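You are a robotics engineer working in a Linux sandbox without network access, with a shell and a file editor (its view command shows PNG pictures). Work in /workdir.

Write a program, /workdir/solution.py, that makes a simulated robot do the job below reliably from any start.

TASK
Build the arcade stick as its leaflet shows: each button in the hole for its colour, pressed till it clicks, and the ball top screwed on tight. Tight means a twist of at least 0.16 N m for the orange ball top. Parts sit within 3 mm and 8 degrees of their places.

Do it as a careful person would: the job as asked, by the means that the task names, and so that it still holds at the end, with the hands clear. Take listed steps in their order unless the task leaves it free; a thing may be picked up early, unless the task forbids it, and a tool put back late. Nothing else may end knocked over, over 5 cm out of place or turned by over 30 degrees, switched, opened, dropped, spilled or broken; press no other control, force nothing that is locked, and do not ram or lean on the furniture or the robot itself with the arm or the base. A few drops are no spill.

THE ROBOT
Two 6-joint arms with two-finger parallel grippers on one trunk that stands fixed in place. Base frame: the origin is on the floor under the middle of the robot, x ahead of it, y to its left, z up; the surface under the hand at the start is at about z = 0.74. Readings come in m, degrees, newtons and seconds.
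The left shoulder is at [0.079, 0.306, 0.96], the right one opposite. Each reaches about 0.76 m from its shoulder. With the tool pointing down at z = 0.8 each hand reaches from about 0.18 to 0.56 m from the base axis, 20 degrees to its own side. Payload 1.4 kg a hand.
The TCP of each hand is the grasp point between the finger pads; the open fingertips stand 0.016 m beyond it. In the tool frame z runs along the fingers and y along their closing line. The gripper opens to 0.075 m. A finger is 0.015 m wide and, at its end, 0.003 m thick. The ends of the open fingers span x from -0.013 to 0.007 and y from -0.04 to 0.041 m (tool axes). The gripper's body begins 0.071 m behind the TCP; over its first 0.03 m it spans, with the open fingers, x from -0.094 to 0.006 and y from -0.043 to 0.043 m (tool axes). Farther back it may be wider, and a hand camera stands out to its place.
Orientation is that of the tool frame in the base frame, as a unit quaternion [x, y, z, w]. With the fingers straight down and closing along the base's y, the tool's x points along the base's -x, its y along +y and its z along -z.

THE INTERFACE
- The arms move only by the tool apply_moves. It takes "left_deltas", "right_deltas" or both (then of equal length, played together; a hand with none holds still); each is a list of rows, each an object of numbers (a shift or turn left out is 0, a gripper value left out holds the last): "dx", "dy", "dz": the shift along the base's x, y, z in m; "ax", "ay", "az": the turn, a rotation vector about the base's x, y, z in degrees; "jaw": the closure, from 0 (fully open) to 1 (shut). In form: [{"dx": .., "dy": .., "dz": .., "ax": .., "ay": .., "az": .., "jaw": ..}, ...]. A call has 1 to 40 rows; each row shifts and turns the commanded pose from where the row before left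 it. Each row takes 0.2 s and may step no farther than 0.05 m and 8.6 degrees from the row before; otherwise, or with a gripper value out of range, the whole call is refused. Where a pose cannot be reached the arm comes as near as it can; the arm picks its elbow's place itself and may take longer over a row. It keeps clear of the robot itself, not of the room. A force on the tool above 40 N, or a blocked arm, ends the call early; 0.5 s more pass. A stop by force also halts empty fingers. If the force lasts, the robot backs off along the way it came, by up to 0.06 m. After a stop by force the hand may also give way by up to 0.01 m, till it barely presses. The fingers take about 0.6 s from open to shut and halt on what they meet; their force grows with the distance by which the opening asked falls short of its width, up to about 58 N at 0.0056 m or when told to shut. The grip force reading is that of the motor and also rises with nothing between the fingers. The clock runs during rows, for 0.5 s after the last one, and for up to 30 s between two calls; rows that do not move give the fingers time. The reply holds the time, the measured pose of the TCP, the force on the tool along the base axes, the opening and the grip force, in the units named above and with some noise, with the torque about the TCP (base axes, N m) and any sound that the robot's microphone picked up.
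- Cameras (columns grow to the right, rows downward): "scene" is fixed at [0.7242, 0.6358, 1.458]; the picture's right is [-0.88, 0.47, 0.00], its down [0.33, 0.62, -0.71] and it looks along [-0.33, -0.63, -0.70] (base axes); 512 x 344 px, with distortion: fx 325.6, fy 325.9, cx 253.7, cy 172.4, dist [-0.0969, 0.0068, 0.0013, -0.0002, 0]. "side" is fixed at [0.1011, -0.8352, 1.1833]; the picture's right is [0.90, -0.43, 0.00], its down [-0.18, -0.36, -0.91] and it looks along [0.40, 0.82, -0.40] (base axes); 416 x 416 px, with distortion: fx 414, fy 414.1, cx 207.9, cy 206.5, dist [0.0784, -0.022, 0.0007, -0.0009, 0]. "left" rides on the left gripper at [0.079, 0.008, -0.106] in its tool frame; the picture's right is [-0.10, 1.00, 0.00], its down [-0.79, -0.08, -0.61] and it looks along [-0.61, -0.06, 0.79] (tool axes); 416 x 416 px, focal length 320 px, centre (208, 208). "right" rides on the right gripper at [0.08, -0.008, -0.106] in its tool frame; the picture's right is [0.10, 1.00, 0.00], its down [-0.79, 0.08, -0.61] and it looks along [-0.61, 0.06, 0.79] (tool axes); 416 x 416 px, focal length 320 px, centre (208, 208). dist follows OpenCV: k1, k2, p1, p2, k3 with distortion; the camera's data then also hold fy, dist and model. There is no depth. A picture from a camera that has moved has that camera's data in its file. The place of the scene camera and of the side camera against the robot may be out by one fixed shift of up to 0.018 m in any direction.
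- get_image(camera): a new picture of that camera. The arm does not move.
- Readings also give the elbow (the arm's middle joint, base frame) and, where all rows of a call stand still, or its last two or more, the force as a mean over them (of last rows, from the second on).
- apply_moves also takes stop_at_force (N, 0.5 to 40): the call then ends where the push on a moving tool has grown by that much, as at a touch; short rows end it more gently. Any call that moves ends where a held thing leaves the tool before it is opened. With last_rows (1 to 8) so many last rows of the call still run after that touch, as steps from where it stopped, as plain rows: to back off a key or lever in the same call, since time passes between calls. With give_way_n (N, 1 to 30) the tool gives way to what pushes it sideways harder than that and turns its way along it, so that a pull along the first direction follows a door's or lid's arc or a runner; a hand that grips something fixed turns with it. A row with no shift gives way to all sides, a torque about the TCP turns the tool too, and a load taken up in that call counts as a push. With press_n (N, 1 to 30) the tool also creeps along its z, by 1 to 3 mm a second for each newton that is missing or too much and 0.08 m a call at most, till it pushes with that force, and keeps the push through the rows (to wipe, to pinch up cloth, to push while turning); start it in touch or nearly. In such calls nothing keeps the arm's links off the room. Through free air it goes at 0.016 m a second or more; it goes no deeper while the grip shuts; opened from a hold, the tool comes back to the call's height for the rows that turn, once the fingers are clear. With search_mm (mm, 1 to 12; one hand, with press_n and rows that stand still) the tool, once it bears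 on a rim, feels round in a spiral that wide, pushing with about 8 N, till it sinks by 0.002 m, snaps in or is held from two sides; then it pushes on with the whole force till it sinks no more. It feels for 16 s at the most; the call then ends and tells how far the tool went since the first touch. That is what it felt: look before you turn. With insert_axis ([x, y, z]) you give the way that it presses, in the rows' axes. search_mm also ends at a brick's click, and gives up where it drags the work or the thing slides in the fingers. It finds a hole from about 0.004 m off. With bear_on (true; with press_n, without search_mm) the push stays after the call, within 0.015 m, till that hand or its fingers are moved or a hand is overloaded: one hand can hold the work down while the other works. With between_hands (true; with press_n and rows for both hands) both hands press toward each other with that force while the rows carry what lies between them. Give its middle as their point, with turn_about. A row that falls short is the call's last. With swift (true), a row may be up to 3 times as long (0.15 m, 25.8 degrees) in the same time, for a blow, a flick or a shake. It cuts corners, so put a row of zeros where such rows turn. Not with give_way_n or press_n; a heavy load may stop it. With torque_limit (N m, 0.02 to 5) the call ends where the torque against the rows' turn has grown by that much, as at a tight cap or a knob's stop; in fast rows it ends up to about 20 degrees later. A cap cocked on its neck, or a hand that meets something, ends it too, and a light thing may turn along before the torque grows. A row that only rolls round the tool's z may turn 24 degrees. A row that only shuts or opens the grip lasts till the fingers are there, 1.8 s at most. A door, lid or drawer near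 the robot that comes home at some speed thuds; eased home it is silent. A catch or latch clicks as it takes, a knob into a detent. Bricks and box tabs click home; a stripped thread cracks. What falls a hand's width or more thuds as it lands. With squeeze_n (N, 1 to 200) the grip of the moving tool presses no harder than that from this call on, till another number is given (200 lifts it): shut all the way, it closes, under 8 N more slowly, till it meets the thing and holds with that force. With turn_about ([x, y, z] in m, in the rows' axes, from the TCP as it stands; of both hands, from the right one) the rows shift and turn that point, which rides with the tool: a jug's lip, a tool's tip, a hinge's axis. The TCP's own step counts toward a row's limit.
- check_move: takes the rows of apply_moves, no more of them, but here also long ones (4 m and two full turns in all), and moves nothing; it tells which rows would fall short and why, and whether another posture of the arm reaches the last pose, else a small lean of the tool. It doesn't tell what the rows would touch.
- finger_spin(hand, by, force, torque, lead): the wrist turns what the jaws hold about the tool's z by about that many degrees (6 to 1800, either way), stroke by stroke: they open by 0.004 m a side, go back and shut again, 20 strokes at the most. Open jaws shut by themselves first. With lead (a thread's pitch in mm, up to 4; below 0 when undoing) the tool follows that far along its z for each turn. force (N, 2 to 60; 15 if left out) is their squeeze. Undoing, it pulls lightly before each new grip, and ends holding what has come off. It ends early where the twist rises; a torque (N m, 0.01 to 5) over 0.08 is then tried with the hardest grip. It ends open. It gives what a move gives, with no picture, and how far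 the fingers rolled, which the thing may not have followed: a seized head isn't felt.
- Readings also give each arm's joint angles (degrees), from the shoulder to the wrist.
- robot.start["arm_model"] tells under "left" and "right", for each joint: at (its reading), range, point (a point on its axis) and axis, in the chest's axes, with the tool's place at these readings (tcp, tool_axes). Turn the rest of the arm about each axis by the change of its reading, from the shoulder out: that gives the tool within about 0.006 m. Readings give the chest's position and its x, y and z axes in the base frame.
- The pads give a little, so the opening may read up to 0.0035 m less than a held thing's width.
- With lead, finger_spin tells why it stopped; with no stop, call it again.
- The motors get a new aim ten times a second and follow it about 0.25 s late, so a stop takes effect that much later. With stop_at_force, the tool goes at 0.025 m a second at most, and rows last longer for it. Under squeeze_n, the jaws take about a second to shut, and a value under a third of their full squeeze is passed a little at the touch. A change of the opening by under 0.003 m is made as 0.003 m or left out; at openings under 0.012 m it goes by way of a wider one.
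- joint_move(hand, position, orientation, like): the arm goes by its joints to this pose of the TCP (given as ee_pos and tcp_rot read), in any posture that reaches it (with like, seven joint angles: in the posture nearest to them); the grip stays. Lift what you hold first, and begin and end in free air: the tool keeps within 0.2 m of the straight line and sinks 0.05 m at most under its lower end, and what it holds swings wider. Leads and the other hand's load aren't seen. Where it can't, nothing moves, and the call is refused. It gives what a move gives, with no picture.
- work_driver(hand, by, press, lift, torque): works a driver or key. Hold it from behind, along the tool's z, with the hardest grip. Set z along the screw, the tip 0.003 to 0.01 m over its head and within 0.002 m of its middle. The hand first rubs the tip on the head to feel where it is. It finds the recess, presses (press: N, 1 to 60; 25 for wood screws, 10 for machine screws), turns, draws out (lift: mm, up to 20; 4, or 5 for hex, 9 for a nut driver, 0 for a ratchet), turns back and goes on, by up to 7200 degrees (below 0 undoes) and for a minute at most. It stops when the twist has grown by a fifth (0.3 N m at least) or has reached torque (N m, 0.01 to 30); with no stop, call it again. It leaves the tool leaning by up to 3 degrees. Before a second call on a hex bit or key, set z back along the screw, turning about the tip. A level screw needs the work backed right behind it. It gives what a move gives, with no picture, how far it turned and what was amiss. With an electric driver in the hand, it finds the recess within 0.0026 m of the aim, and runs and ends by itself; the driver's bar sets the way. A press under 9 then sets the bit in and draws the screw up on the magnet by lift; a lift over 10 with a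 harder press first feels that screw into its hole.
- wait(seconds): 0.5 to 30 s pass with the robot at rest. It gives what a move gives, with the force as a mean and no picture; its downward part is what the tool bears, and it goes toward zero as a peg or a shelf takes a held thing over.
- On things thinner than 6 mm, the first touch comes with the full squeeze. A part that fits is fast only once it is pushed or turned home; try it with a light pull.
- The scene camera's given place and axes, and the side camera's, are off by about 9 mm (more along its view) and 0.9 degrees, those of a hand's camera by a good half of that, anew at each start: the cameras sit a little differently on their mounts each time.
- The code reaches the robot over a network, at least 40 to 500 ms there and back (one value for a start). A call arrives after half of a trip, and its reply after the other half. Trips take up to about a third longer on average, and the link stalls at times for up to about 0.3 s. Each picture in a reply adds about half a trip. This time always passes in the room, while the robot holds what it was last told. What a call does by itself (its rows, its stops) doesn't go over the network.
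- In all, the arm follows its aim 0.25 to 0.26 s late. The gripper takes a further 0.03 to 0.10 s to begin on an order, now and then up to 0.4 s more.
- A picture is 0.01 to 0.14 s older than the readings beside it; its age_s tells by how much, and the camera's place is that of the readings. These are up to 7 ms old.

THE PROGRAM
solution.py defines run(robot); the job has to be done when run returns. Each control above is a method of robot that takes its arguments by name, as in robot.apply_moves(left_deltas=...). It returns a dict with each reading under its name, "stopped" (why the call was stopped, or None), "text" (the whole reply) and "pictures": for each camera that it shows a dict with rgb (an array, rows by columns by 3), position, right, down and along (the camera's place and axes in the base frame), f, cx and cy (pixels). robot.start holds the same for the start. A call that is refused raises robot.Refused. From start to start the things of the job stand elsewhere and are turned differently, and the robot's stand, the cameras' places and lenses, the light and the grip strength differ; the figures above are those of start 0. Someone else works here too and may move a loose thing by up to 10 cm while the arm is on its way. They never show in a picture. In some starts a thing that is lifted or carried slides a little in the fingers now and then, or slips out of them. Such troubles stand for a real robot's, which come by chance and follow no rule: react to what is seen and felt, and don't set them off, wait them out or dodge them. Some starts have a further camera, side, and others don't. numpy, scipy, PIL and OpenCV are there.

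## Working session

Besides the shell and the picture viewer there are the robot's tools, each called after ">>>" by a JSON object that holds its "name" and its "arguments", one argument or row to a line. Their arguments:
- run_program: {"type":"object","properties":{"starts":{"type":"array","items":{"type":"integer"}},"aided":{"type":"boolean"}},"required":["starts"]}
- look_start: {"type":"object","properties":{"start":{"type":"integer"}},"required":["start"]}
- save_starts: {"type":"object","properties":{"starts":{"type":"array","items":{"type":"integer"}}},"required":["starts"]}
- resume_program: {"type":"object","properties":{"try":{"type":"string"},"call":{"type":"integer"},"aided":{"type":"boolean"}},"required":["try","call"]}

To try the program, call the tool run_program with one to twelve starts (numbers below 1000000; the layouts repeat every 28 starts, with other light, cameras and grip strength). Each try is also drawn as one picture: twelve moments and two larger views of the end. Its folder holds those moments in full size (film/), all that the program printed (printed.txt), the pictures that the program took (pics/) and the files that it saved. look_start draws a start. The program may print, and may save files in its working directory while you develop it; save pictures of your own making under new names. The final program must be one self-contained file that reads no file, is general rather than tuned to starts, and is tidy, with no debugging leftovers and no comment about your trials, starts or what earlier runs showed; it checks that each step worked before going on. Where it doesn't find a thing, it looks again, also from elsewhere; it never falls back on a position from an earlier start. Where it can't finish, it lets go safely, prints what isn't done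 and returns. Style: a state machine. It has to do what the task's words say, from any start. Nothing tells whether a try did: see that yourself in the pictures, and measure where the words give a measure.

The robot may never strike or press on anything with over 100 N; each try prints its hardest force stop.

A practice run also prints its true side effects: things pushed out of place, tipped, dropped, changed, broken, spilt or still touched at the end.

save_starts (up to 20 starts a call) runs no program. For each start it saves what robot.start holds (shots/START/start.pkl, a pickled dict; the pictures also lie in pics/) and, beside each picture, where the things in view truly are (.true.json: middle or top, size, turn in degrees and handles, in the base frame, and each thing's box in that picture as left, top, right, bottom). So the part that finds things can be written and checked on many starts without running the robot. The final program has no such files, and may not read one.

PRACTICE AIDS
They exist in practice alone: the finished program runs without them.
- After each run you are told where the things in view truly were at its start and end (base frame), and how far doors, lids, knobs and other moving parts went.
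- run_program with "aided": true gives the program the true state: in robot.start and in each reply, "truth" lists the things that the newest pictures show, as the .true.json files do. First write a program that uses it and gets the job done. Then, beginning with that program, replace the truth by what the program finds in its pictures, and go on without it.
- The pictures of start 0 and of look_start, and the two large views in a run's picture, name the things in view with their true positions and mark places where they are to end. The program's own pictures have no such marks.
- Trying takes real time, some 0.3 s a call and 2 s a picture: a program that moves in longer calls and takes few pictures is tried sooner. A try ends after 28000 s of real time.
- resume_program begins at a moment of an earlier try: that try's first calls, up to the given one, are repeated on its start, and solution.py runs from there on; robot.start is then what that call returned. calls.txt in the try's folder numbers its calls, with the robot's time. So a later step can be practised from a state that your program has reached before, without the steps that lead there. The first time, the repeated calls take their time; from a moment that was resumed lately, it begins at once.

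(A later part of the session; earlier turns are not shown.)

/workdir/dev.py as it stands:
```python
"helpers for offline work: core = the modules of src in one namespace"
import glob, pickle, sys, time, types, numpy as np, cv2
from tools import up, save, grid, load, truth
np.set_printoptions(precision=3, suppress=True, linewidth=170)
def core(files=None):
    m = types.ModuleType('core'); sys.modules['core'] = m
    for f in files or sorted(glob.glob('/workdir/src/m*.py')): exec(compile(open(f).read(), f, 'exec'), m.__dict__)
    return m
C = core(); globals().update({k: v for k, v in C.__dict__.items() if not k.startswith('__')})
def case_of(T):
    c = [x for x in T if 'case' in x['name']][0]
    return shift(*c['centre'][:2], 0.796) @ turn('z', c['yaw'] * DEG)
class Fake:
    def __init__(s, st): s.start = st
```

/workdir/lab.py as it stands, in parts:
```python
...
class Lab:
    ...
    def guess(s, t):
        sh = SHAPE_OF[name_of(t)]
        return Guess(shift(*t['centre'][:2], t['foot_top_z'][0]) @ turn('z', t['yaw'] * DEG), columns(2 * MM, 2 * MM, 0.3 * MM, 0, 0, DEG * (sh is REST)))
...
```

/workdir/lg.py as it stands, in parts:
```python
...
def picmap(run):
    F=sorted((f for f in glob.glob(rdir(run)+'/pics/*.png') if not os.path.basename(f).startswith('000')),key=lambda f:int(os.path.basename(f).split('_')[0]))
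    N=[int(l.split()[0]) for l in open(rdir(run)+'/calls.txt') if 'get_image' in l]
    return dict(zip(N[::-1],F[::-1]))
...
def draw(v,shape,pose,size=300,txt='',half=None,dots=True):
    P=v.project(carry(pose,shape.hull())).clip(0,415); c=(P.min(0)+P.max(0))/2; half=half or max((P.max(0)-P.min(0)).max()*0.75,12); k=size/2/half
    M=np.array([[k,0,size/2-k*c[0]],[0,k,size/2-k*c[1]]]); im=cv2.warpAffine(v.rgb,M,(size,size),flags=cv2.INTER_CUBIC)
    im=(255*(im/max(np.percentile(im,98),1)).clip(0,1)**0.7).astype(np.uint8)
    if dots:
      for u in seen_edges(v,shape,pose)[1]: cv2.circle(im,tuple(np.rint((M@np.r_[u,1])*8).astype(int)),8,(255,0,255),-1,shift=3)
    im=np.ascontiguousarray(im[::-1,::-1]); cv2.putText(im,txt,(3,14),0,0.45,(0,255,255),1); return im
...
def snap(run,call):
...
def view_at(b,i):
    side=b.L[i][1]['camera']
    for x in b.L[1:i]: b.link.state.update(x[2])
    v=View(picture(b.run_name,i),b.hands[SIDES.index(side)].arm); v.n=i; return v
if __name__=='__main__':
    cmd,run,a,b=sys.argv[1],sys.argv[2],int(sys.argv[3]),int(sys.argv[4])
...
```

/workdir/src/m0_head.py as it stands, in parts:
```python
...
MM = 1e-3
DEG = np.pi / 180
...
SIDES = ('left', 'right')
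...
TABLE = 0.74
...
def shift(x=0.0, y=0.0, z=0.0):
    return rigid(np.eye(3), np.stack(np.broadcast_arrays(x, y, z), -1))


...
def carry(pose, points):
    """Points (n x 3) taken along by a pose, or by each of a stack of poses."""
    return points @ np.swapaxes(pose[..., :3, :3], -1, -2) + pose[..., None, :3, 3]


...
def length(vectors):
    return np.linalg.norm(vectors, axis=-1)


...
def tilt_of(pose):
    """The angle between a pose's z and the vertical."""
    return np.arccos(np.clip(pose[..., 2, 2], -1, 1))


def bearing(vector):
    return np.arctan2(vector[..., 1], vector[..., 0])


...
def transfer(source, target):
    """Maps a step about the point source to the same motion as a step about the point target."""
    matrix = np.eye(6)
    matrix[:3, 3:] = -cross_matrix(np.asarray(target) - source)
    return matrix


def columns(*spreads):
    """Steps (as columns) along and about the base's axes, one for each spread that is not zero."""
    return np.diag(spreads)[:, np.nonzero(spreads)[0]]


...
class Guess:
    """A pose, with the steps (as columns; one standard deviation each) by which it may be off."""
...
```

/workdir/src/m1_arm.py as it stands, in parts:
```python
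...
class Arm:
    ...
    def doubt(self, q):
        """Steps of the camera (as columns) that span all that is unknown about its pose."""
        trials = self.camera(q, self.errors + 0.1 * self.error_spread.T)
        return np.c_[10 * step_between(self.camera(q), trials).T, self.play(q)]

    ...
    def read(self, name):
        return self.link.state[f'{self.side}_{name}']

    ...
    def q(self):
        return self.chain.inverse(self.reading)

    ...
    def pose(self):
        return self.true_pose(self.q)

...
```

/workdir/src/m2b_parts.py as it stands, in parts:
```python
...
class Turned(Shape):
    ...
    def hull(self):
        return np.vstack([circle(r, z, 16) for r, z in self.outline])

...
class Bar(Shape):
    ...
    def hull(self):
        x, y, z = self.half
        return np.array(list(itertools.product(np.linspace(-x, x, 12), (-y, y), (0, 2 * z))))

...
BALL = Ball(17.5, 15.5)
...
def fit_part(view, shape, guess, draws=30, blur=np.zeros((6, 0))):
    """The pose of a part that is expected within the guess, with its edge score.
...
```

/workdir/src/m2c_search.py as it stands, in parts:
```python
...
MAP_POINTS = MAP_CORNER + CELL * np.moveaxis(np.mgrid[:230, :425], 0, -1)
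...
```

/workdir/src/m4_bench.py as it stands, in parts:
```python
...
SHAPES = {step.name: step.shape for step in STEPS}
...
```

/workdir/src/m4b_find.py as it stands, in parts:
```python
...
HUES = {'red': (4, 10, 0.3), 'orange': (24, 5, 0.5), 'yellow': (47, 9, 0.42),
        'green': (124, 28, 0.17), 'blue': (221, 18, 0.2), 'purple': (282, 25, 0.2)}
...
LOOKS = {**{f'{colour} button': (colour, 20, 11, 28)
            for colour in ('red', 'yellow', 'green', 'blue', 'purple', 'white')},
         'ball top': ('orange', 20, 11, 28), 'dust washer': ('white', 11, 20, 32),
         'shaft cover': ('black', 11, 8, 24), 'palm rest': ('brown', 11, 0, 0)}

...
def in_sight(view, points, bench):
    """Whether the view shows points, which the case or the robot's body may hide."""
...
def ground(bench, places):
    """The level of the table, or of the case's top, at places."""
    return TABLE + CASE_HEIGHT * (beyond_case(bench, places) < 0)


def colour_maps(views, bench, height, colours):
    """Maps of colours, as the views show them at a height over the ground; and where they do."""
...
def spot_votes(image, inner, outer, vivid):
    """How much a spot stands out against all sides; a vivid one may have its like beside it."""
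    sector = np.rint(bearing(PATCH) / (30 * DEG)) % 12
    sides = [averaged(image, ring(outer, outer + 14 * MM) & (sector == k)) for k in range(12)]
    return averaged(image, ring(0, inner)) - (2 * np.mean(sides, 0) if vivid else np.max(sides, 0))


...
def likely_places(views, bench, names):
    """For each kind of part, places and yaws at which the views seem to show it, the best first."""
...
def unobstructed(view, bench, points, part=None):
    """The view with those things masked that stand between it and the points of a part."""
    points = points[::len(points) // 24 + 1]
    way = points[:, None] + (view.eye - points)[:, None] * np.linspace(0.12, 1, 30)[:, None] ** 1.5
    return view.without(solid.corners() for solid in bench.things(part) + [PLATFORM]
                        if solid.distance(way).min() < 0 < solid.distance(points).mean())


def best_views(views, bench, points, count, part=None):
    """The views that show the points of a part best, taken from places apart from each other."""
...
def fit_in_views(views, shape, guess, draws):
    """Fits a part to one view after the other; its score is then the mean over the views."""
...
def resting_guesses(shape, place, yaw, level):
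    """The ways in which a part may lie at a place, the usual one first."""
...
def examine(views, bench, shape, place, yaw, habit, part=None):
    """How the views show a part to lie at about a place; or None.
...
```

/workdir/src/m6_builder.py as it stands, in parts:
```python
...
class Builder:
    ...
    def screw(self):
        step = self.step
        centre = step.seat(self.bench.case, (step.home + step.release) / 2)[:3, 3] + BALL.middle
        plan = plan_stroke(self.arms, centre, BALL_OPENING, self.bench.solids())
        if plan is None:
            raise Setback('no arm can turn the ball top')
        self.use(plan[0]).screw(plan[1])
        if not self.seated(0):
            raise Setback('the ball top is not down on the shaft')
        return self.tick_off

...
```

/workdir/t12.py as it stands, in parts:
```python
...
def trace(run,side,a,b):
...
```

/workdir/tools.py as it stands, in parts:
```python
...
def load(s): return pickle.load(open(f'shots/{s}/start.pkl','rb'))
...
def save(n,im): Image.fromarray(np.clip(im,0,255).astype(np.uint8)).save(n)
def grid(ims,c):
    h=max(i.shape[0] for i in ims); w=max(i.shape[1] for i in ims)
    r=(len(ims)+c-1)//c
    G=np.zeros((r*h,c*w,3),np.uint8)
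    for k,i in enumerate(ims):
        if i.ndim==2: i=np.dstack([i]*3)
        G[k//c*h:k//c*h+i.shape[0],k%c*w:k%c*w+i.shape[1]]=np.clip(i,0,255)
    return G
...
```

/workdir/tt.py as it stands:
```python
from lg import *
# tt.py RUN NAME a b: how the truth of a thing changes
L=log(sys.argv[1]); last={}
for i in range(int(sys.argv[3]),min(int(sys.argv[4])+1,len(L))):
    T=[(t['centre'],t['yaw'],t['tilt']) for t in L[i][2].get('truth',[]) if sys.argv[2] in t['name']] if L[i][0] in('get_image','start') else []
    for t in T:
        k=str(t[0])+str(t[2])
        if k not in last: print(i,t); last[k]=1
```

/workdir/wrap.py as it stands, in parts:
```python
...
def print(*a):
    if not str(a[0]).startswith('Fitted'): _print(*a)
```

```bash
cd /workdir && cat > t140.py <<'EOF'
"why is a part not found in a survey: t140 RUN a b name"
from lg import *
def name_of(t):
    n = t['name']
    return n.replace('small ', '').replace('arcade ', '') if 'button' in n else next((k for k in ('shaft cover', 'dust washer', 'ball top', 'palm rest') if k in n), None)
def views_in(b, a, z): 
    return [view_at(b, i) for i in range(a, z + 1) if b.L[i][0] == 'get_image' and b.L[i][1]['camera'] in SIDES]
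def truths(b, z):
    T = {}
    for x in b.L[:z + 1][::-1]:
        got = x[2].get('truth') or []
        for t in got:
            T.setdefault(t.get('id', t['name']), t)
    return T
if __name__ == '__main__':
    run, a, z, name = sys.argv[1], int(sys.argv[2]), int(sys.argv[3]), sys.argv[4]
    b = snap(run, z); V = views_in(b, a, z)
    t = [t for t in truths(b, z).values() if name_of(t) == name]; print(t)
    if len(sys.argv) > 5: p = np.array(eval(sys.argv[5]))
    else: p = np.array(t[0]['centre'])
    b.bench.loose = [q for q in b.bench.loose if q.name != name]
    pl = likely_places(V, b.bench, [name])[name]
    print([(np.round(x, 3).tolist(), round(length(x - p[:2]) * 1e3)) for x, _ in pl])
    col, h, inner, outer = LOOKS[name]
    maps, seen = colour_maps(V, b.bench, h * MM, [col, 'wood'])
    near = length(MAP_POINTS - p[:2]) < 12 * MM
    print('like', maps[col][near].max(), 'votes', spot_votes(maps[col], inner * MM, outer * MM, col in HUES)[near].max() if inner else '')
    f = examine(V, b.bench, SHAPES[name], p[:2], 0, 0.1); print('examine', f and (f.score, tilt_of(f.pose) / DEG, f.pose[:3, 3]))
    ims = []
    for v in sorted((v for v in V if in_sight(v, p[None], b.bench)[0]), key=lambda v: length(v.eye - p))[:14]:
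        ims.append(draw(v, SHAPES[name], f.pose if f else shift(*p), 170, '%d %.2f' % (v.n, length(v.eye - p)), half=30, dots=False))
    save('v/a.png', grid(ims, 7))
EOF
OMP_NUM_THREADS=1 python3 t140.py 062_start283 134 212 'white button'; cp v/a.png v/b.png;  OMP_NUM_THREADS=1 python3 t140.py 062_start285 134 240 'white button'; python3 -c "
import cv2,numpy as np
a,b=cv2.imread('/workdir/v/b.png'),cv2.imread('/workdir/v/a.png'); w=max(a.shape[1],b.shape[1]); cv2.imwrite('/workdir/v/a.png',np.vstack([np.pad(x,((0,0),(0,w-x.shape[1]),(0,0))) for x in (a,b)]))"
```

```text
[{'name': 'small white arcade button', 'centre': [0.587, -0.164, 0.753], 'size': [0.028, 0.028, 0.033], 'yaw': -124.0, 'tilt': 84, 'foot_top_z': [0.732, 0.774]}]
[([0.585, 0.165], 329), ([0.585, -0.16], 4), ([-0.1, -0.43], 737), ([0.045, 0.47], 834), ([-0.02, -0.455], 673), ([0.415, 0.645], 827), ([0.575, -0.525], 361), ([0.5, -0.54], 386), ([0.44, -0.62], 479), ([0.425, -0.545], 414), ([0.575, -0.605], 441), ([0.63, 0.61], 775)]
like 0.9582892852040213 votes 0.6607025
examine (np.float64(0.16077575175742462), np.float64(83.48019824834302), array([ 0.599, -0.178,  0.751]))
[{'name': 'small white arcade button', 'centre': [0.498, -0.3, 0.753], 'size': [0.028, 0.028, 0.033], 'yaw': 22.0, 'tilt': 83, 'foot_top_z': [0.737, 0.77]}]
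[([0.495, -0.31], 10), ([0.57, 0.135], 441), ([-0.095, -0.44], 609), ([0.055, 0.455], 875), ([-0.02, -0.455], 541), ([0.36, 0.55], 861), ([0.425, -0.595], 304), ([0.435, -0.67], 375), ([0.495, -0.58], 280), ([0.575, -0.59], 300), ([0.06, -0.5], 482), ([0.575, -0.655], 363)]
like 0.9652267086977477 votes 0.7528
examine (np.float64(0.35400822295131673), np.float64(83.48019824834302), array([ 0.502, -0.315,  0.752]))
```

View /workdir/v/a.png

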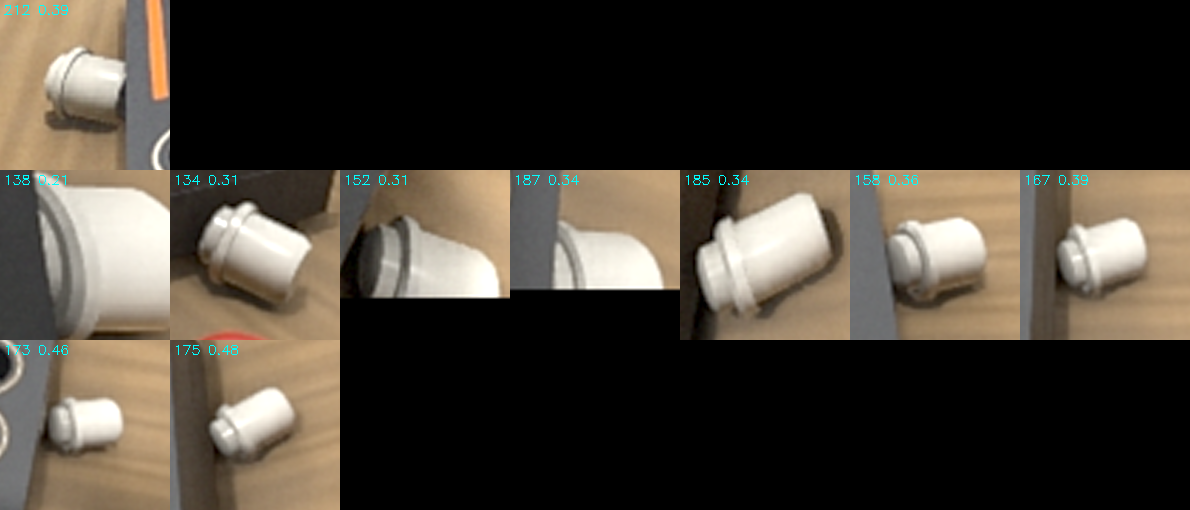

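```bash
cd /workdir && grep -v colour runs/062_start285/trace.txt | sed -n 6,24p | cut -c1-200; python3 tt.py 062_start283 white 100 1240 | tail -12;  python3 tt.py 062_start285 white 100 1240 | tail -8; cat src/m2b_parts.py
```

```text
97-110 pick 12s 0.54/0.6 0.64/1.6 0.59/0.8 0.62/0.9 
110-112 bring 2s  SETBACK the right arm dropped
112-115 recover 1s  
115-118 reassess 1s  
118-134 search 18s 0.25/2.9 0.19/3.5 0.23/2.1 0.24/2.5 0.23/9.3 0.28/4.8 
134-134 choose 0s  === white button 
134-134 plan 0s  right cost 5.4 lean 25 direct
134-138 pick 4s 0.37/4.3 0.01/3.0 SETBACK the white button is not where it was seen
138-141 recover 1s  
141-143 reassess 1s  
143-158 search 18s 0.26/3.2 0.24/1.5 0.24/2.0 0.08/1.6 0.13/0.5 0.19/3.1 
158-216 look_around 29s  
216-221 find_case 4s  
221-236 calibrate 12s  
236-236 choose 0s  === white button SETBACK the white button is not to be seen
236-239 recover 4s  
239-242 reassess 3s  
242-249 search 7s 0.68/1.5 0.68/3.7 0.55/2.3 0.61/3.7 0.76/2.7 0.85/1.6 
249-307 look_around 28s  
101 ([0.58, 0.165, 0.755], -91.0, 0)
101 ([0.623, -0.194, 0.756], -52.0, 0)
118 ([0.587, -0.164, 0.753], -124.0, 84)
1224 ([0.283, 0.024, 0.805], -47.0, 87)
1231 ([0.288, 0.036, 0.753], -55.0, 83)
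101 ([0.567, 0.138, 0.755], -95.0, 0)
101 ([0.447, -0.413, 0.756], 8.0, 0)
118 ([0.498, -0.3, 0.753], 22.0, 83)


# -- the parts; each has its origin in the middle of its foot, and z up

INNER_WEIGHT = 0.3      # of an edge within a part's outline, which shade may wipe out


class Shape:
    """What the parts' shapes share: how they can be held, and which poses of them look alike."""

    stands, lies = (0.0,), ()      # the tilts at which it rests on an end, and on its side
    leans = ()                     # the yaws and tilts (degrees) at which it may lean on something
    slants = np.zeros(1)           # by which the pads may be out of level as they take it

    def __init__(self, width, height, grip, holds, pitches, spins, reversible=False):
        """A hold is a place along the part's x, its x and z on the tool (all mm), and a cost."""
        self.width, self.height, self.middle, self.reversible = width, height, grip * UP, reversible
        self.grasps = np.array([
            tool_pose([along * MM, 0, grip], 0, pitch) @ shift(-x * MM, 0, -z * MM)
            for along, x, z, _ in holds for pitch in pitches * DEG])
        self.grasp_costs = np.repeat([hold[-1] for hold in holds], len(pitches))
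        self.head = self           # what shows of it once it is fitted
        self.likes = turn('z', np.linspace(0, 2 * np.pi, spins, endpoint=False))
        if reversible:
            self.likes = np.vstack([self.likes, shift(z=height) @ turn('y', np.pi) @ self.likes])

    def resting(self, pose, level):
        """The pose, raised or lowered till the part lies on a level, or one for each point."""
        return shift(z=(level - carry(pose, self.hull())[..., 2]).max(-1)) @ pose

    def lying(self, place, yaw, tilt, level):
        """The pose in which the part lies on a level, with its middle above a place."""
        middle = shift(*place) @ turn('z', yaw) @ turn('y', tilt)
        return self.resting(middle @ shift(z=-self.height / 2), level)


class Turned(Shape):
    """A part that is round about its z, given by its outline from the foot up (r, z in mm)."""

    faces = (1, 1, 0)              # the axes that span the directions in which pads can lie on it

    def __init__(self, outline, grip, bore=0.0, smooth=()):
        self.outline, self.bore = np.array(outline, float) * MM, bore * MM
        self.radius, height = self.outline.max(0)
        holds = [(0, 0, 9, 0), (0, 0, 12, 2), (0, 0, 14.5, 5), (0, 5, 15, 9)]
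        pitches = np.r_[-180:180:5, 52.5, 56.5, 57.8, 59, 60.8, 61.6, 63]
        super().__init__(2 * self.radius, height, grip * MM, holds, pitches, 24, bore > 0)
        rims = [circle(r, z, max(int(r * 2.4 / MM), 24))
                for r, z in [*self.outline, (self.bore, 0), (self.bore, height)] if r > MM]
        sharp = np.concatenate([np.full(len(rim), k not in smooth) for k, rim in enumerate(rims)])
        self.rims = np.vstack(rims), unit(np.cross(UP, np.vstack(rims))), sharp

    def solids(self, pose):
        return [drum(pose, max(r0, r1), z0, z1)
                for (r0, z0), (r1, z1) in zip(self.outline, self.outline[1:]) if z1 - z0 > MM / 2]

    def hull(self):
        return np.vstack([circle(r, z, 16) for r, z in self.outline])

    def blocks(self, points, directions):
        """Whether the part lies in the way from each point along its direction."""
        way = points[:, None] + directions[:, None] * np.geomspace(0.7, 45, 30)[:, None] * MM
        radius, heights = length(way[..., :2]), self.outline[:, 1]
        outer = np.interp(way[..., 2], heights + 1e-9 * np.arange(len(heights)), self.outline[:, 0],
                          left=0, right=0)
        return ((radius < outer - 0.05 * MM) & (radius > self.bore + 0.05 * MM)).any(1)

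    def edges(self, eye):
        """Points, tangents and weights of the edges seen from a place in the part's frame."""
        points, tangents, sharp = self.rims
        for (r0, z0), (r1, z1) in zip(self.outline, self.outline[1:]):
            if r0 == r1 and z1 - z0 > 3 * MM and length(eye[:2]) > 1.5 * r0:
                heights = np.linspace(z0 + MM, z1 - MM, int((z1 - z0) / (2 * MM)))
                angles = bearing(eye) + np.array([-1, 1]) * np.arccos(r0 / length(eye[:2]))
                sides = np.array([(r0 * np.cos(a), r0 * np.sin(a), z)
                                  for a in angles for z in heights])
                points, tangents = np.vstack([points, sides]), np.vstack([tangents, 0 * sides + UP])
                sharp = np.r_[sharp, np.ones(len(sides), bool)]
        toward = unit(eye - points)
        inner = self.blocks(points, -toward)
        seen = ~self.blocks(points, toward) & (sharp | ~inner)
        return points[seen], tangents[seen], np.where(inner, INNER_WEIGHT, 1)[seen]


class Ball(Turned):
    """A ball with a flat round its threaded hole."""

    faces = (1, 1, 1)

    def __init__(self, radius, middle):
        angles = np.r_[np.arcsin(-middle / radius), np.arange(-45, 91, 15) * DEG]
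        super().__init__(np.c_[radius * np.cos(angles), middle + radius * np.sin(angles)], middle)

    def edges(self, eye):
        toward = eye - self.middle
        sine = self.radius / length(toward)
        frame = Rotation.align_vectors([toward], [UP])[0].as_matrix()
        limb = circle(self.radius * np.sqrt(1 - sine ** 2), self.radius * sine, 60)
        return limb @ frame.T + self.middle, unit(np.cross(UP, limb)) @ frame.T, np.ones(60)


class Bar(Shape):
    """A block that is held across its y, given by its sizes and the rounding of its top (mm)."""

    faces, slants = (0, 1, 0), np.array([0, -3, 3, -6, 6]) * DEG

    def __init__(self, sizes, rounding):
        self.half, self.rounding = np.array(sizes) * MM / 2, rounding * MM
        holds = [(along, 0, 12, (along / 30) ** 2) for along in range(-90, 91, 15)]
        super().__init__(*2 * self.half[1:], self.half[2], holds, np.arange(-180, 180, 5), 2)

    def solids(self, pose):
        return [Solid(pose @ shift(z=self.half[2]), tuple(self.half))]

    def hull(self):
        x, y, z = self.half
        return np.array(list(itertools.product(np.linspace(-x, x, 12), (-y, y), (0, 2 * z))))

    def edges(self, eye):
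        """Only the outline: the rounded edges within it do not show."""
        points, tangents, eye = [], [], eye - self.half[2] * UP
        for axis, across in enumerate(([1, 2], [0, 2], [0, 1])):
            count = int(np.clip(self.half[axis] / (1.5 * MM), 4, 40))
            for signs in itertools.product((-1, 1), repeat=2):
                rounding = self.rounding * (axis == 2 or signs[1] > 0)
                middle = (self.half[across] - rounding) * signs
                toward = (eye[across] - middle) @ [1, 1j]
                grazing = np.arccos(min(rounding / abs(toward), 1))
                angles = np.angle(toward) + np.array([-grazing, grazing])
                normals = np.c_[np.cos(angles), np.sin(angles)]
                for normal in normals[(normals * signs > 0).all(1)]:
                    line = np.zeros((count, 3))
                    line[:, across] = middle + rounding * normal
                    line[:, axis] = np.linspace(-1, 1, count) * (self.half[axis] - self.rounding)
                    points.append(line + self.half[2] * UP)
                    tangents.append(np.tile(np.eye(3)[axis], (count, 1)))
        points = np.vstack(points)
        return points, np.vstack(tangents), np.ones(len(points))


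def button_shape(body, flange, cap):
    head = [(flange, 21), (flange, 23.8), (cap, 25.6), (cap, 29.9), (cap / 2, 32.2), (0, 33)]
    shape = Turned([(body, 0), (body, 21)] + head, grip=22.5, smooth=(1, 6))
    shape.head = Turned(head, grip=22.5, smooth=(4,))
    shape.stands, shape.lies = (0.0, np.pi), (np.arctan2(21, flange - body),)
    return shape


BIG_BUTTON = button_shape(14.25, 17.05, 12.55)
SMALL_BUTTON = button_shape(11.5, 13.9, 9.5)
COVER = Turned([(7.05, 0), (7.05, 31.2)], grip=23, bore=4.8)
COVER.lies = (np.pi / 2,)
WASHER = Turned([(21.1, 0), (21.1, 2.5)], grip=1.25, bore=7.8)
WASHER.leans = list(itertools.product(range(0, 360, 45), (15, 35)))
BALL = Ball(17.5, 15.5)
REST = Bar((220, 40, 17), 5)
REST.leans = [(0, tilt) for tilt in range(-24, 25, 6)]

# The washer comes on a board, lying on two rails that run along the board's x.
BOARD = Bar((124, 112, 4), 0.5)
RAILS_HALF, RAILS_HEIGHT, RAILS_PLACE = np.array([16.5, 12]) * MM, 14 * MM, 28 * MM


def edge_field(view):
    """For each pixel, the direction (as a doubled angle) and the clearness of its colour edge."""
    if view.field is None:
        smooth = cv2.GaussianBlur(view.rgb, (0, 0), 0.8)
        across, down = (cv2.Sobel(smooth, cv2.CV_32F, *order) / 8 for order in ((1, 0), (0, 1)))
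        power = (across ** 2 + down ** 2).sum(2)
        floor = 4 * np.median(power) + (0.025 * smooth.mean(2)) ** 2
        field = np.dstack([(across ** 2 - down ** 2).sum(2), 2 * (across * down).sum(2)])
        view.field = field / (power + floor)[..., None]
    return view.field


def seen_edges(view, shape, pose):
    """The part's edges that the view shows: points on the part, pixels, normals and weights."""
    points, tangents, weights = shape.edges(carry(invert(pose), view.eye[None])[0])
    places = carry(pose, points)
    pixels, normals = normals_of(view, places, tangents @ pose[:3, :3].T)
    seen = view.shows(pixels, 2)
    if view.arm:
        local = carry(invert(view.tool), places)
        seen |= ((abs(local[:, 1]) < view.opening / 2 + 2 * MM) & view.shows(pixels, 2, BY_THING)
                 & (pixels[:, 1] < 0.8 * view.size[1]))
    return points[seen], pixels[seen], normals[seen], weights[seen]


def doubled(normals):
    return np.c_[normals[:, 0] ** 2 - normals[:, 1] ** 2, 2 * normals[:, 0] * normals[:, 1]]


def edge_score(view, shape, pose):
    """How well (up to 1) the picture bears out the part's edges."""
    _, pixels, normals, weights = seen_edges(view, shape, pose)
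    if len(pixels) < 8:
        return 0.0
    field = sample(edge_field(view), pixels[None], cv2.INTER_LINEAR)[0]
    return float((field * doubled(normals)).sum(1) @ weights / (weights.sum() + 3))


def lock_on_part(view, shape, guess, draws):
    """Tries poses of a part within the guess; returns those whose edges best meet the picture's."""
    origin, doubt = guess.pose[:3, 3], guess.doubt
    along = unit(origin - view.eye)
    across = doubt[:3] - np.outer(along, along @ doubt[:3])
    spread = np.linalg.norm(across, 2) * view.focal[0] / length(origin - view.eye)
    slide = int(np.clip(3 * spread, 2, 45))
    field = np.pad(edge_field(view), [(slide, slide)] * 2 + [(0, 0)])
    windows = np.lib.stride_tricks.sliding_window_view(field, (2 * slide + 1,) * 2, (0, 1))
    offsets = np.arange(-slide, slide + 1)
    far = 0.008 * (offsets[:, None] ** 2 + offsets ** 2) / max(spread, 1) ** 2
    steps = np.random.default_rng(0).normal(size=(draws, doubt.shape[1])) * 1.2
    steps[0] = 0
    results = []
    for step, pose in zip(steps, displaced(guess.pose, steps @ doubt.T)):
        pose[:3, 3] = origin + along * ((pose[:3, 3] - origin) @ along)
        points, tangents, weights = shape.edges(carry(invert(pose), view.eye[None])[0])
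        pixels, normals = normals_of(view, carry(pose, points), tangents @ pose[:3, :3].T)
        inside = view.frames(pixels, 0)
        if inside.sum() < 8:
            continue
        u, v = np.rint(pixels[inside]).astype(int).T
        pattern = doubled(normals[inside]) * weights[inside, None] / (weights[inside].sum() + 3)
        score = np.einsum('nkij,nk->ij', windows[v, u], pattern.astype(np.float32))
        score = score - far - 0.002 * (step ** 2).sum()
        row, column = np.unravel_index(score.argmax(), score.shape)
        middle = pixels[inside].mean(0)
        old, new = view.rays([middle, middle + [column - slide, row - slide]])
        reach = length(carry(pose, points[inside]) - view.eye).mean()
        results.append((score.max(), shift(*(new - old) * reach) @ pose))
    return best_of(results, min(1 + draws // 15, 3))


def edge_finder(shape):
    def find_edges(view, pose, reach):
        points, pixels, normals, _ = seen_edges(view, shape, pose)
        if not len(points):
            return Edges(points, pixels, normals, 0)
        offsets = np.arange(-reach - 1.5, reach + 1.51, 0.5)
        values = profiles(view.rgb, pixels, normals, offsets)
        steps = length(values[:, 4:] - values[:, :-4])
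        offsets = offsets[2:-2]
        summit = (steps >= np.roll(steps, 1, 1)) & (steps >= np.roll(steps, -1, 1))
        summit[:, [0, -1]] = False
        best = (steps * summit * np.exp(-0.7 * (offsets / reach) ** 2)).argmax(1)
        _, offset = peaks(steps * (abs(offsets - offsets[best, None]) < 0.6), offsets)
        found = pixels + offset[:, None] * normals
        field = sample(edge_field(view), found[None], cv2.INTER_LINEAR)[0]
        good = summit.any(1) & ((field * doubled(normals)).sum(1) > 0.25)
        return Edges(points[good], found[good], normals[good], len(good))
    return find_edges


def fit_part(view, shape, guess, draws=30, blur=np.zeros((6, 0))):
    """The pose of a part that is expected within the guess, with its edge score.

    The columns of blur are steps by which the camera's own pose makes the part seem off. Besides,
    a part's distance is told by its size, which glare and softness make look a little off.
    """
    farther = (guess.pose[:3, 3] - view.eye) * 0.35 * MM / max(shape.width, shape.height)
    blur = Guess(guess.pose, np.r_[farther, 0, 0, 0][:, None]).widened(blur).doubt
    starts = lock_on_part(view, shape, guess.widened(blur), draws) or [guess.pose]
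    fits = [fit_model([view], guess, edge_finder(shape), (2.5, 2, 1.5, 1.5), start, blur)
            for start in starts]
    for fit in fits:
        fit.score = edge_score(view, shape, fit.seen)
    return max(fits, key=lambda fit: fit.merit)
```

```bash
cd /workdir && cat > t141.py <<'EOF'
from t140 import *
run, a, z, name = sys.argv[1], int(sys.argv[2]), int(sys.argv[3]), sys.argv[4]
b = snap(run, z); V = views_in(b, a, z); p = np.array(eval(sys.argv[5])); shape = SHAPES[name]
b.bench.loose = [q for q in b.bench.loose if q.name != name]
G = list(resting_guesses(shape, p[:2], 0, TABLE))
vs = best_views(V, b.bench, carry(G[0].pose, shape.hull()), 3); print([v.n for v in vs])
F = []
for g in G:
    f = fit_in_views(vs, shape, g, 6); F.append(f)
    print('%4.0f %4.0f -> %4.0f score %.2f' % (bearing(g.pose[:3, 2]) / DEG, tilt_of(g.pose) / DEG, bearing(f.pose[:3, 2]) / DEG, f.score), f.pose[:3, 3])
f = max(F, key=lambda f: f.score); ims = []
for v in sorted((v for v in V if in_sight(v, p[None], b.bench)[0]), key=lambda v: length(v.eye - p))[:14]:
    n = v.n; v = unobstructed(v, b.bench, carry(f.pose, shape.hull()))
    g = fit_part(v, shape, Guess(f.pose, columns(MM, MM, MM, 0, 0, 2 * DEG)), 6, transfer(v.eye, f.pose[:3, 3]) @ v.arm.doubt(v.q))
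    ims.append(draw(v, shape, g.seen, 240, '%d s%.2f u%.1f' % (n, g.score, g.surprise)))
save('v/a.png', grid(ims, 5))
EOF
OMP_NUM_THREADS=1 python3 t141.py 062_start285 119 138 'white button' '(0.498,-0.3,0.753)'; grep -n "def merit" -A6 src/m*.py; grep -n "class Guess" -A32 src/m*.py | cut -d- -f3- | head -50
```

```text
[127, 138, 131]
   0    0 ->    0 score 0.34 [ 0.494 -0.305  0.74 ]
   0  180 ->    0 score 0.36 [ 0.491 -0.306  0.773]
   0   83 ->    8 score 0.17 [ 0.478 -0.309  0.751]
  30   83 ->   20 score 0.19 [ 0.494 -0.31   0.752]
  60   83 ->   46 score 0.14 [ 0.482 -0.312  0.751]
  90   83 ->  112 score 0.55 [ 0.503 -0.315  0.752]
 120   83 ->  112 score 0.55 [ 0.503 -0.314  0.752]
 150   83 ->  112 score 0.53 [ 0.503 -0.315  0.752]
 180   83 -> -163 score 0.30 [ 0.509 -0.303  0.752]
-150   83 -> -155 score 0.30 [ 0.509 -0.302  0.751]
-120   83 ->  -94 score 0.14 [ 0.499 -0.288  0.751]
 -90   83 ->  -77 score 0.15 [ 0.496 -0.286  0.751]
 -60   83 ->  -72 score 0.14 [ 0.495 -0.286  0.751]
 -30   83 ->    1 score 0.16 [ 0.478 -0.306  0.751]
src/m2_see.py:154:    def merit(self):
src/m2_see.py-155-        return self.score - 0.004 * self.surprise ** 2
src/m2_see.py-156-
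src/m2_see.py-157-
src/m2_see.py-158-def fit_model(views, guess, find_edges, reaches, start=None, bias=np.zeros((6, 0))):
src/m2_see.py-159-    """Fits a model's pose to pictures.
src/m2_see.py-160-
--
src/m4b_find.py:312:    def merit(yaw):
src/m4b_find.py-313-        board = foot @ turn('z', yaw) @ shift(y=-RAILS_PLACE)
src/m4b_find.py-314-        doubt = transfer(foot[:3, 3], board[:3, 3]) @ columns(MM, MM, 0, 0, 0, 3 * DEG)
src/m4b_find.py-315-        fits = [fit_part(view, BOARD, Guess(board, doubt), draws=3) for view in views]
src/m4b_find.py-316-        return sum(fit.merit for fit in fits), np.mean([
src/m4b_find.py-317-            yaw + step_between(board, fit.pose)[5] for fit in fits])
src/m4b_find.py-318-
src/m0_head.py:127:class Guess:
    """A pose, with the steps (as columns; one standard deviation each) by which it may be off."""
    pose: np.ndarray
    doubt: np.ndarray

    def carried(self, pose):
        return Guess(pose @ self.pose, np.kron(np.eye(2), pose[:3, :3]) @ self.doubt)

    def widened(self, *doubts):
        vectors, values, _ = np.linalg.svd(np.hstack((self.doubt,) + doubts), full_matrices=False)
        return Guess(self.pose, (vectors * values)[:, values > 1e-7])


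FINGERS_DOWN = turn('y', np.pi)


def tool_pose(position, heading, pitch):
    """The tool, with its fingers leaning by pitch from straight down toward the heading."""
    return rigid(np.eye(3), position) @ turn('z', heading) @ turn('y', -pitch) @ FINGERS_DOWN


@dataclass
class Solid:
    """A box (three half sizes) or a drum along z (radius, half height) round its pose's origin."""
    pose: np.ndarray
    half: tuple

    def distance(self, points):
        local = abs((points - self.pose[:3, 3]) @ self.pose[:3, :3])
        if len(self.half) == 2:
            local = np.stack([np.hypot(local[..., 0], local[..., 1]), local[..., 2]], -1)
        beyond = local - self.half
        return length(np.maximum(beyond, 0)) + np.minimum(beyond.max(-1), 0)
```

View /workdir/v/a.png

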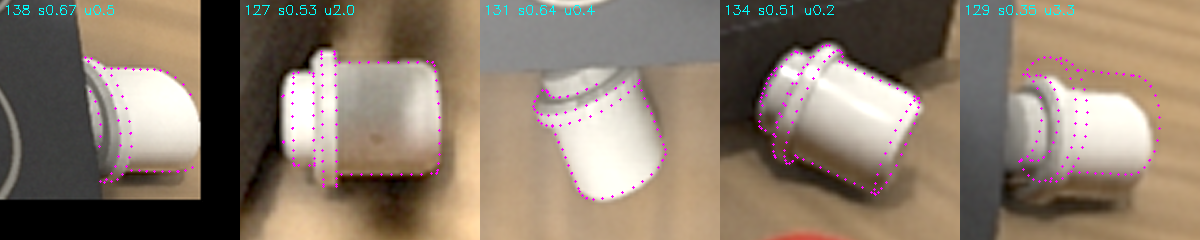

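```bash
cd /workdir && cat > t142.py <<'EOF'
from t140 import *
run, a, z, name = sys.argv[1], int(sys.argv[2]), int(sys.argv[3]), sys.argv[4]
b = snap(run, z); V = views_in(b, a, z); shape = SHAPES[name]
print([(q.name, q.place.round(3), round(tilt_of(q.guess.pose) / DEG), q.studied, round(getattr(q.guess, 'score', 0), 2)) for q in b.bench.loose if q.name == name])
b.bench.loose = [q for q in b.bench.loose if q.name != name]
for place, yaw in likely_places(V, b.bench, [name])[name][:int(sys.argv[5])]:
    G = list(resting_guesses(shape, place, 0, ground(b.bench, place)))
    vs = best_views(V, b.bench, carry(G[0].pose, shape.hull()), 3)
    F = [fit_in_views(vs, shape, g, 6) for g in G] if vs else []
    print(place, [v.n for v in vs], ' '.join('%.2f' % f.score for f in F))
EOF
for x in "062_start285 119 134" "062_start285 144 158" "062_start285 159 236" "062_start283 135 212" "062_start283 220 235" "062_start283 236 314" "062_start283 414 420"; do echo $x; OMP_NUM_THREADS=1 python3 t142.py $x 'white button' 3; done
```

```text
062_start285 119 134
[('white button', array([ 0.497, -0.206,  0.818]), 0, np.True_, np.float64(0.53))]
[0.57  0.135] [121, 123] 0.17 0.27 0.32 0.33 0.32 0.34 0.36 0.17 0.33 0.33 0.31 0.31 0.33 0.28
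[ 0.5   -0.305] [127, 131, 134] 0.28 0.27 0.16 0.20 0.14 0.42 0.42 0.20 0.30 0.32 0.13 0.17 0.16 0.14
[ 0.4  -0.14] [119] 0.11 0.21 0.13 0.14 0.11 0.10 0.05 0.09 0.10 0.10 0.11 0.13 0.10 0.14
062_start285 144 158
[]
[ 0.64  -0.515] [158] 0.27 0.21 0.22 0.25 0.08 0.21 0.26 0.12 0.31 0.24 0.18 0.19 0.27 0.16
[ 0.49  -0.305] [158] 0.18 0.24 0.24 0.21 0.20 0.33 0.35 0.25 0.22 0.29 0.22 0.14 0.25 0.28
[0.57  0.135] [150, 148] 0.22 0.19 0.28 0.35 0.32 0.22 0.32 0.20 0.28 0.33 0.33 0.30 0.31 0.28
062_start285 159 236
[]
[ 0.495 -0.305] [185, 167, 173] 0.22 0.21 0.17 0.17 0.15 0.38 0.36 0.39 0.19 0.18 0.25 0.18 0.19 0.05
[0.57  0.135] [216, 187] 0.23 0.27 0.30 0.33 0.08 0.07 0.26 0.21 0.29 0.31 0.28 0.28 0.30 0.21
[-0.095 -0.44 ] [161] 0.13 0.15 0.03 0.07 0.08 0.06 0.04 0.10 0.12 0.08 0.10 0.12 0.14 0.13
062_start283 135 212
[]
[ 0.585 -0.16 ] [212] 0.14 0.23 0.23 0.14 0.26 0.27 0.24 0.22 0.09 0.17 0.22 0.22 0.21 0.26
[0.585 0.165] [192, 199, 163] 0.12 0.14 0.21 0.17 0.05 0.33 0.19 0.12 0.20 0.20 0.16 0.05 0.11 0.11
[-0.1  -0.43] [137] 0.20 0.20 0.13 0.04 0.03 0.25 0.21 0.06 0.16 0.06 0.04 0.13 0.15 0.12
062_start283 220 235
[]
[0.57 0.16] [228, 222, 235] 0.16 0.14 0.37 0.35 0.32 0.34 0.34 0.22 0.23 0.36 0.23 0.23 0.22 0.36
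[ 0.465 -0.235] [220, 224, 226] 0.27 0.04 0.39 0.38 0.28 0.28 0.21 0.19 0.03 0.06 0.16 0.27 0.22 0.19
[ 0.51  -0.215] [220, 224, 226] 0.05 0.06 0.12 0.06 0.19 0.27 0.19 0.09 0.19 0.15 0.16 0.17 0.10 0.15
062_start283 236 314
[]
[ 0.59 -0.16] [312] 0.24 0.34 0.35 0.30 0.27 0.26 0.27 0.34 0.28 0.25 0.31 0.25 0.40 0.41
[0.585 0.165] [291, 264] 0.25 0.28 0.35 0.35 0.28 0.34 0.30 0.31 0.31 0.28 0.07 0.29 0.28 0.29
[ 0.04  -0.455] [238] 0.22 0.24 0.15 0.08 0.22 0.25 0.16 0.07 0.24 0.14 0.11 0.15 0.17 0.15
062_start283 414 420
[('white button', array([0.542, 0.019, 0.806]), 29, True, np.float64(0.61))]
[0.585 0.16 ] [418, 420] 0.08 0.08 0.25 0.29 0.24 0.31 0.08 0.21 0.29 0.27 0.31 0.33 0.22 0.23
[0.1 0.3] [] 
[ 0.385 -0.14 ] [414, 420] 0.15 0.15 0.06 0.06 0.06 0.02 0.03 0.05 0.09 0.05 0.04 0.17 0.14 0.05
```

```bash
cd /workdir && grep -v colour runs/062_start288/trace.txt | awk -F'[- ]' '$1>=150 && $1<=290' | cut -c1-150; python3 tt.py 062_start288 red 100 2290 | tail -22; grep -v colour runs/062_start288/trace.txt | awk -F'[- ]' '$1>=1330 && $1<=1425' | cut -c1-150
```

```text
160-162 bring 2s  SETBACK the right arm dropped
162-165 recover 1s  
165-168 reassess 2s  
168-184 search 18s 0.26/3.7 0.29/1.6 0.41/3.8 0.21/2.3 0.33/2.8 0.30/3.5 
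184-242 look_around 34s  
242-247 find_case 5s  
247-262 calibrate 13s  
262-262 choose 0s  === red button 
262-262 plan 1s  right cost 2.7 lean 0 direct
262-273 pick 10s 0.78/0.7 0.74/2.1 0.70/1.8 
273-281 bring 10s 0.62/1.2 0.63/0.8 0.64/0.8 
281-282 inspect 1s 0.80/1.0 0.81/3.2 
282-286 press 3s  
286-286 choose 0s  === yellow button 
286-286 plan 1s  right cost 2.7 lean 0 direct
286-295 pick 6s 0.61/0.3 0.54/0.2 0.33/1.3 
101 ([0.362, -0.285, 0.756], 75.0, 0)
168 ([0.453, -0.198, 0.806], 69.0, 53)
276 ([0.485, -0.076, 0.824], 104.0, 0)
282 ([0.487, -0.075, 0.792], 104.0, 0)
288 ([0.487, -0.075, 0.791], 104.0, 0)
1350 ([0.425, 0.219, 0.802], 178.0, 93)
1350 ([0.444, -0.188, 0.806], 66.0, 49)
1356 ([0.428, 0.198, 0.756], -180.0, 83)
1371 ([0.46, -0.16, 0.828], 56.0, 2)
1379 ([0.448, -0.151, 0.828], 56.0, 0)
1387 ([0.447, -0.151, 0.826], 56.0, 1)
1397 ([0.446, -0.147, 0.792], 57.0, 0)
1411 ([0.446, -0.147, 0.791], 57.0, 0)
1426 ([0.444, -0.189, 0.806], 60.0, 50)
1452 ([0.447, -0.182, 0.828], 150.0, 73)
1460 ([0.458, -0.174, 0.827], 126.0, 78)
1464 ([0.45, -0.198, 0.829], 42.0, 80)
1472 ([0.454, -0.2, 0.83], 41.0, 78)
1475 ([0.287, -0.074, 0.807], 129.0, 77)
1481 ([0.297, -0.078, 0.756], 133.0, 84)
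1767 ([0.449, -0.177, 0.791], 52.0, 0)
1989 ([0.444, -0.174, 0.791], 56.0, 0)
1330-1330 choose 0s  === red button 
1330-1335 study 7s 0.25/1.6 0.24/1.9 0.24/4.9 0.17/2.8 0.18/1.3 0.21/3.7 
1335-1335 plan 5s  left cost 30.7 lean 60 spot
1335-1347 pick 9s  
1347-1354 hand_over 8s 0.11/1.6 0.23/4.5 0.29/4.0 
1354-1354 choose 0s  === red button 
1354-1358 study 4s 0.19/2.8 0.12/2.2 0.10/2.3 0.10/0.8 0.16/3.9 0.09/2.7 
1358-1358 plan 6s  left cost 10.6 lean 37 direct
1358-1367 pick 7s 0.59/1.0 0.59/2.3 0.53/0.9 
1367-1396 bring 45s 0.37/2.5 0.38/1.7 0.42/1.8 0.36/2.4 0.34/1.8 0.43/1.7 
1396-1405 inspect 9s 0.83/0.9 0.83/3.7 0.51/0.9 0.65/3.4 0.66/2.5 0.67/1.2 
1405-1409 press 3s  
1409-1409 choose 0s  === yellow button 
1409-1409 plan 1s  right cost 3.2 lean 5 direct
1409-1418 pick 5s 0.60/0.0 0.44/1.0 0.32/1.0 
1418-1420 bring 2s  SETBACK the right arm dropped
1420-1423 recover 1s  
1423-1432 reassess 7s  
```

```bash
cd /workdir && cat > t143.py <<'EOF'
"natural drops: where was the tool, where did the part land"
import glob, pickle, re, numpy as np
n = 0
for d in sorted(glob.glob('runs/0[3-6]*')):
    try: P = open(d + '/printed.txt').read(); tr = open(d + '/trace.txt').read().split('\n')
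    except: continue
    if 'DROP' in P or 'SHIFTED' in P or 'FLIP' in P or not tr[0].startswith('0-'): continue
    n += 1
    name = ''
    for l in tr:
        if '===' in l: name = l.split('===')[1].split('SETBACK')[0].strip()
        if 'SETBACK' in l and ('slipped' in l or 'left the tool' in l or 'held thing' in l):
            z = int(l.split()[0].split('-')[1]); L = pickle.load(open(d + '/log.pkl', 'rb'))
            mv = [i for i in range(z + 1) if L[i][0] == 'apply_moves'][-1]; side = 'left' if 'left_deltas' in L[mv][1] else 'right'
            p = np.array(L[mv][2][side + '_ee_pos'])
            c = next(t for x in L[:z][::-1] for t in (x[2].get('truth') or []) if 'case' in t['name'])
            a = np.radians(c['yaw']); R = np.array([[np.cos(a), -np.sin(a)], [np.sin(a), np.cos(a)]])
            out = (abs((p[:2] - c['centre'][:2]) @ R) - [0.15, 0.1]).max()
            got = [t for x in L[z:z + 25] for t in (x[2].get('truth') or []) if all(w in t['name'] for w in name.split())]
            t = min(got, key=lambda t: np.linalg.norm(t['centre'][:2] - p[:2]), default=None)
            print(d[5:], name, l.split()[1], 'z %.2f beyond case %.0f' % (p[2], out * 1e3), t and ('landed %.0f away z %.3f tilt %d' % (np.linalg.norm(t['centre'][:2] - p[:2]) * 1e3, t['centre'][2], t['tilt'])), 'OK' if 'off: []' in P else 'FAIL')
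print(n)
EOF
python3 t143.py
```

```text
030_start5 shaft cover bring z 0.93 beyond case -63 landed 14 away z 0.811 tilt 0 OK
030_start5 palm rest pick z 0.81 beyond case 273 landed 24 away z 0.748 tilt 0 OK
031_start14 palm rest bring z 0.87 beyond case 235 landed 23 away z 0.748 tilt 180 FAIL
031_start27 dust washer bring z 0.86 beyond case -56 landed 59 away z 0.797 tilt 180 OK
033_start16 palm rest hand_over z 0.87 beyond case 231 landed 21 away z 0.748 tilt 0 OK
035_start53 red button bring z 0.86 beyond case 94 landed 102 away z 0.756 tilt 83 OK
035_start55 ball top bring z 0.86 beyond case 16 landed 153 away z 0.759 tilt 73 OK
035_start69 blue button bring z 0.88 beyond case 15 landed 70 away z 0.759 tilt 175 OK
038_start91 green button bring z 0.88 beyond case 6 landed 88 away z 0.757 tilt 4 OK
044_start141 purple button bring z 0.86 beyond case 31 landed 133 away z 0.761 tilt 36 OK
044_start158 blue button bring z 0.86 beyond case 83 landed 27 away z 0.756 tilt 0 OK
045_start153 green button bring z 0.87 beyond case 60 landed 121 away z 0.759 tilt 3 OK
045_start153 shaft cover hand_over z 0.82 beyond case 47 landed 29 away z 0.755 tilt 0 OK
045_start157 green button bring z 0.84 beyond case 47 landed 41 away z 0.756 tilt 0 OK
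048_start176 purple button bring z 0.84 beyond case 194 landed 4 away z 0.758 tilt 4 OK
048_start185 red button pick z 0.82 beyond case 41 landed 21 away z 0.756 tilt 83 OK
048_start209 white button bring z 0.90 beyond case -32 landed 22 away z 0.812 tilt 0 OK
051_start237 palm rest hand_over z 0.81 beyond case 149 landed 28 away z 0.748 tilt 0 OK
051_start239 red button bring z 0.86 beyond case 76 landed 112 away z 0.757 tilt 83 OK
051_start242 shaft cover hand_over z 0.82 beyond case 209 landed 26 away z 0.756 tilt 1 OK
052_start255 yellow button hand_over z 0.78 beyond case 73 landed 65 away z 0.756 tilt 0 OK
052_start255 palm rest pick z 0.81 beyond case 321 landed 16 away z 0.748 tilt 0 OK
060_start277 palm rest bring z 0.84 beyond case 259 landed 17 away z 0.748 tilt 0 FAIL
162
```

```bash
cd /workdir
python3 tt.py 062_start282 blue 280 1060 | tail -8; python3 tt.py 062_start282 palm 1430 2200 | tail -8; grep -v colour runs/062_start282/trace.txt | awk -F'[- ]' '$1>=1437 && $1<=1800' | grep -v 'recover\|reassess\|find_case\|calibr' | cut -c1-130; python3 - <<'EOF'
from t140 import *
ims=[]
for run,a,z,p in (('062_start282',1440,1460,(0.428,0.123,0.808)),('062_start288',166,184,(0.453,-0.198,0.806)),('062_start281',505,530,(0.513,0.141,0.747))):
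    b=snap(run,z); V=views_in(b,a,z); p=np.array(p)
    for v in sorted((v for v in V if in_sight(v,p[None],b.bench)[0]),key=lambda v:length(v.eye-p))[:4]:
        ims.append(draw(v,BALL,shift(*p),280,'%d'%v.n,half=150 if '282' in run else 50,dots=False))
save('v/a.png',grid(ims,4))
EOF
```

```text
285 ([0.515, -0.33, 0.756], 41.0, 0)
285 ([0.491, -0.098, 0.791], 126.0, 0)
300 ([0.496, -0.093, 0.824], 19.0, 8)
1020 ([0.449, -0.012, 0.834], -66.0, 8)
1028 ([0.453, -0.013, 0.828], -66.0, 1)
1036 ([0.455, -0.015, 0.83], -66.0, 0)
1042 ([0.457, -0.016, 0.792], -66.0, 0)
1048 ([0.457, -0.016, 0.791], -67.0, 0)
1430 ([0.483, 0.377, 0.748], 2.0, 0)
1443 ([0.428, 0.123, 0.808], -63.0, 5)
1443-1463 search 20s 0.16/1.7 0.15/1.6 0.23/1.9 0.26/1.1 0.15/0.8 0.37/9.4 
1463-1463 choose 0s  === palm rest 
1463-1467 study 4s -0.02/2.1 -0.03/3.0 -0.05/1.9 -0.09/1.1 -0.16/0.4 -0.14/2.5 SETBACK the palm rest is not where it was seen
1472-1491 search 17s 0.42/3.2 0.24/3.2 0.43/3.0 0.22/3.1 0.39/3.1 0.14/3.2 
1491-1491 choose 0s  === palm rest 
1491-1495 study 4s 0.23/2.9 0.22/1.2 0.47/1.4 0.22/2.5 0.15/7.4 0.21/2.5 SETBACK the palm rest is not where it was seen
1500-1510 search 7s 0.54/1.0 0.62/0.8 0.59/0.6 0.58/0.2 0.55/0.5 0.52/0.3 
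1510-1568 look_around 25s  
1588-1588 choose 0s  === palm rest SETBACK the palm rest is not to be seen
1593-1611 search 18s 0.04/9.6 0.05/8.7 0.08/1.2 0.06/1.1 0.01/8.3 -0.00/3.9 
1611-1611 choose 0s  === palm rest 
1611-1615 study 4s 0.37/1.1 0.53/2.0 0.28/0.5 0.42/1.2 0.26/1.1 0.42/1.4 
1615-1615 plan 1s  SETBACK the palm rest is out of reach
1620-1638 search 18s 0.13/1.9 0.12/2.0 0.08/1.4 0.18/2.3 0.18/2.3 0.19/2.6 
1638-1638 choose 0s  === palm rest 
1638-1642 study 4s 0.53/2.5 0.46/2.4 0.51/2.4 0.40/2.0 0.48/2.3 0.38/2.9 
1642-1642 plan 1s  SETBACK the palm rest is out of reach
1647-1656 search 7s 0.47/0.8 0.53/1.9 0.49/4.5 0.47/1.6 0.43/1.7 0.42/1.0 
1656-1714 look_around 25s  
1734-1734 choose 0s  === palm rest 
1734-1738 study 5s 0.51/0.3 0.53/0.9 0.53/0.4 0.46/1.3 0.46/0.3 0.38/1.2 
1738-1738 plan 1s  SETBACK the palm rest is out of reach
1743-1761 search 18s 0.02/1.0 0.11/3.1 0.10/2.5 0.13/4.6 0.07/3.2 0.17/4.5 
1761-1761 choose 0s  === palm rest 
1761-1765 study 5s 0.51/0.6 0.33/1.3 0.57/0.5 0.34/7.7 0.24/0.3 0.38/1.1 
1765-1765 plan 1s  SETBACK the palm rest is out of reach
1770-1790 search 20s 0.26/1.3 0.32/2.5 0.32/0.8 0.26/2.2 0.25/1.3 0.26/2.4 
1790-1790 choose 0s  === palm rest 
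1790-1794 study 5s 0.22/1.8 0.25/1.7 0.20/2.0 0.19/2.1 0.06/3.0 -0.03/4.8 SETBACK the palm rest is not where it was seen
1799-1808 search 7s 0.53/1.5 0.53/1.6 0.57/0.9 0.60/2.5 0.59/1.9 0.53/1.9 
```

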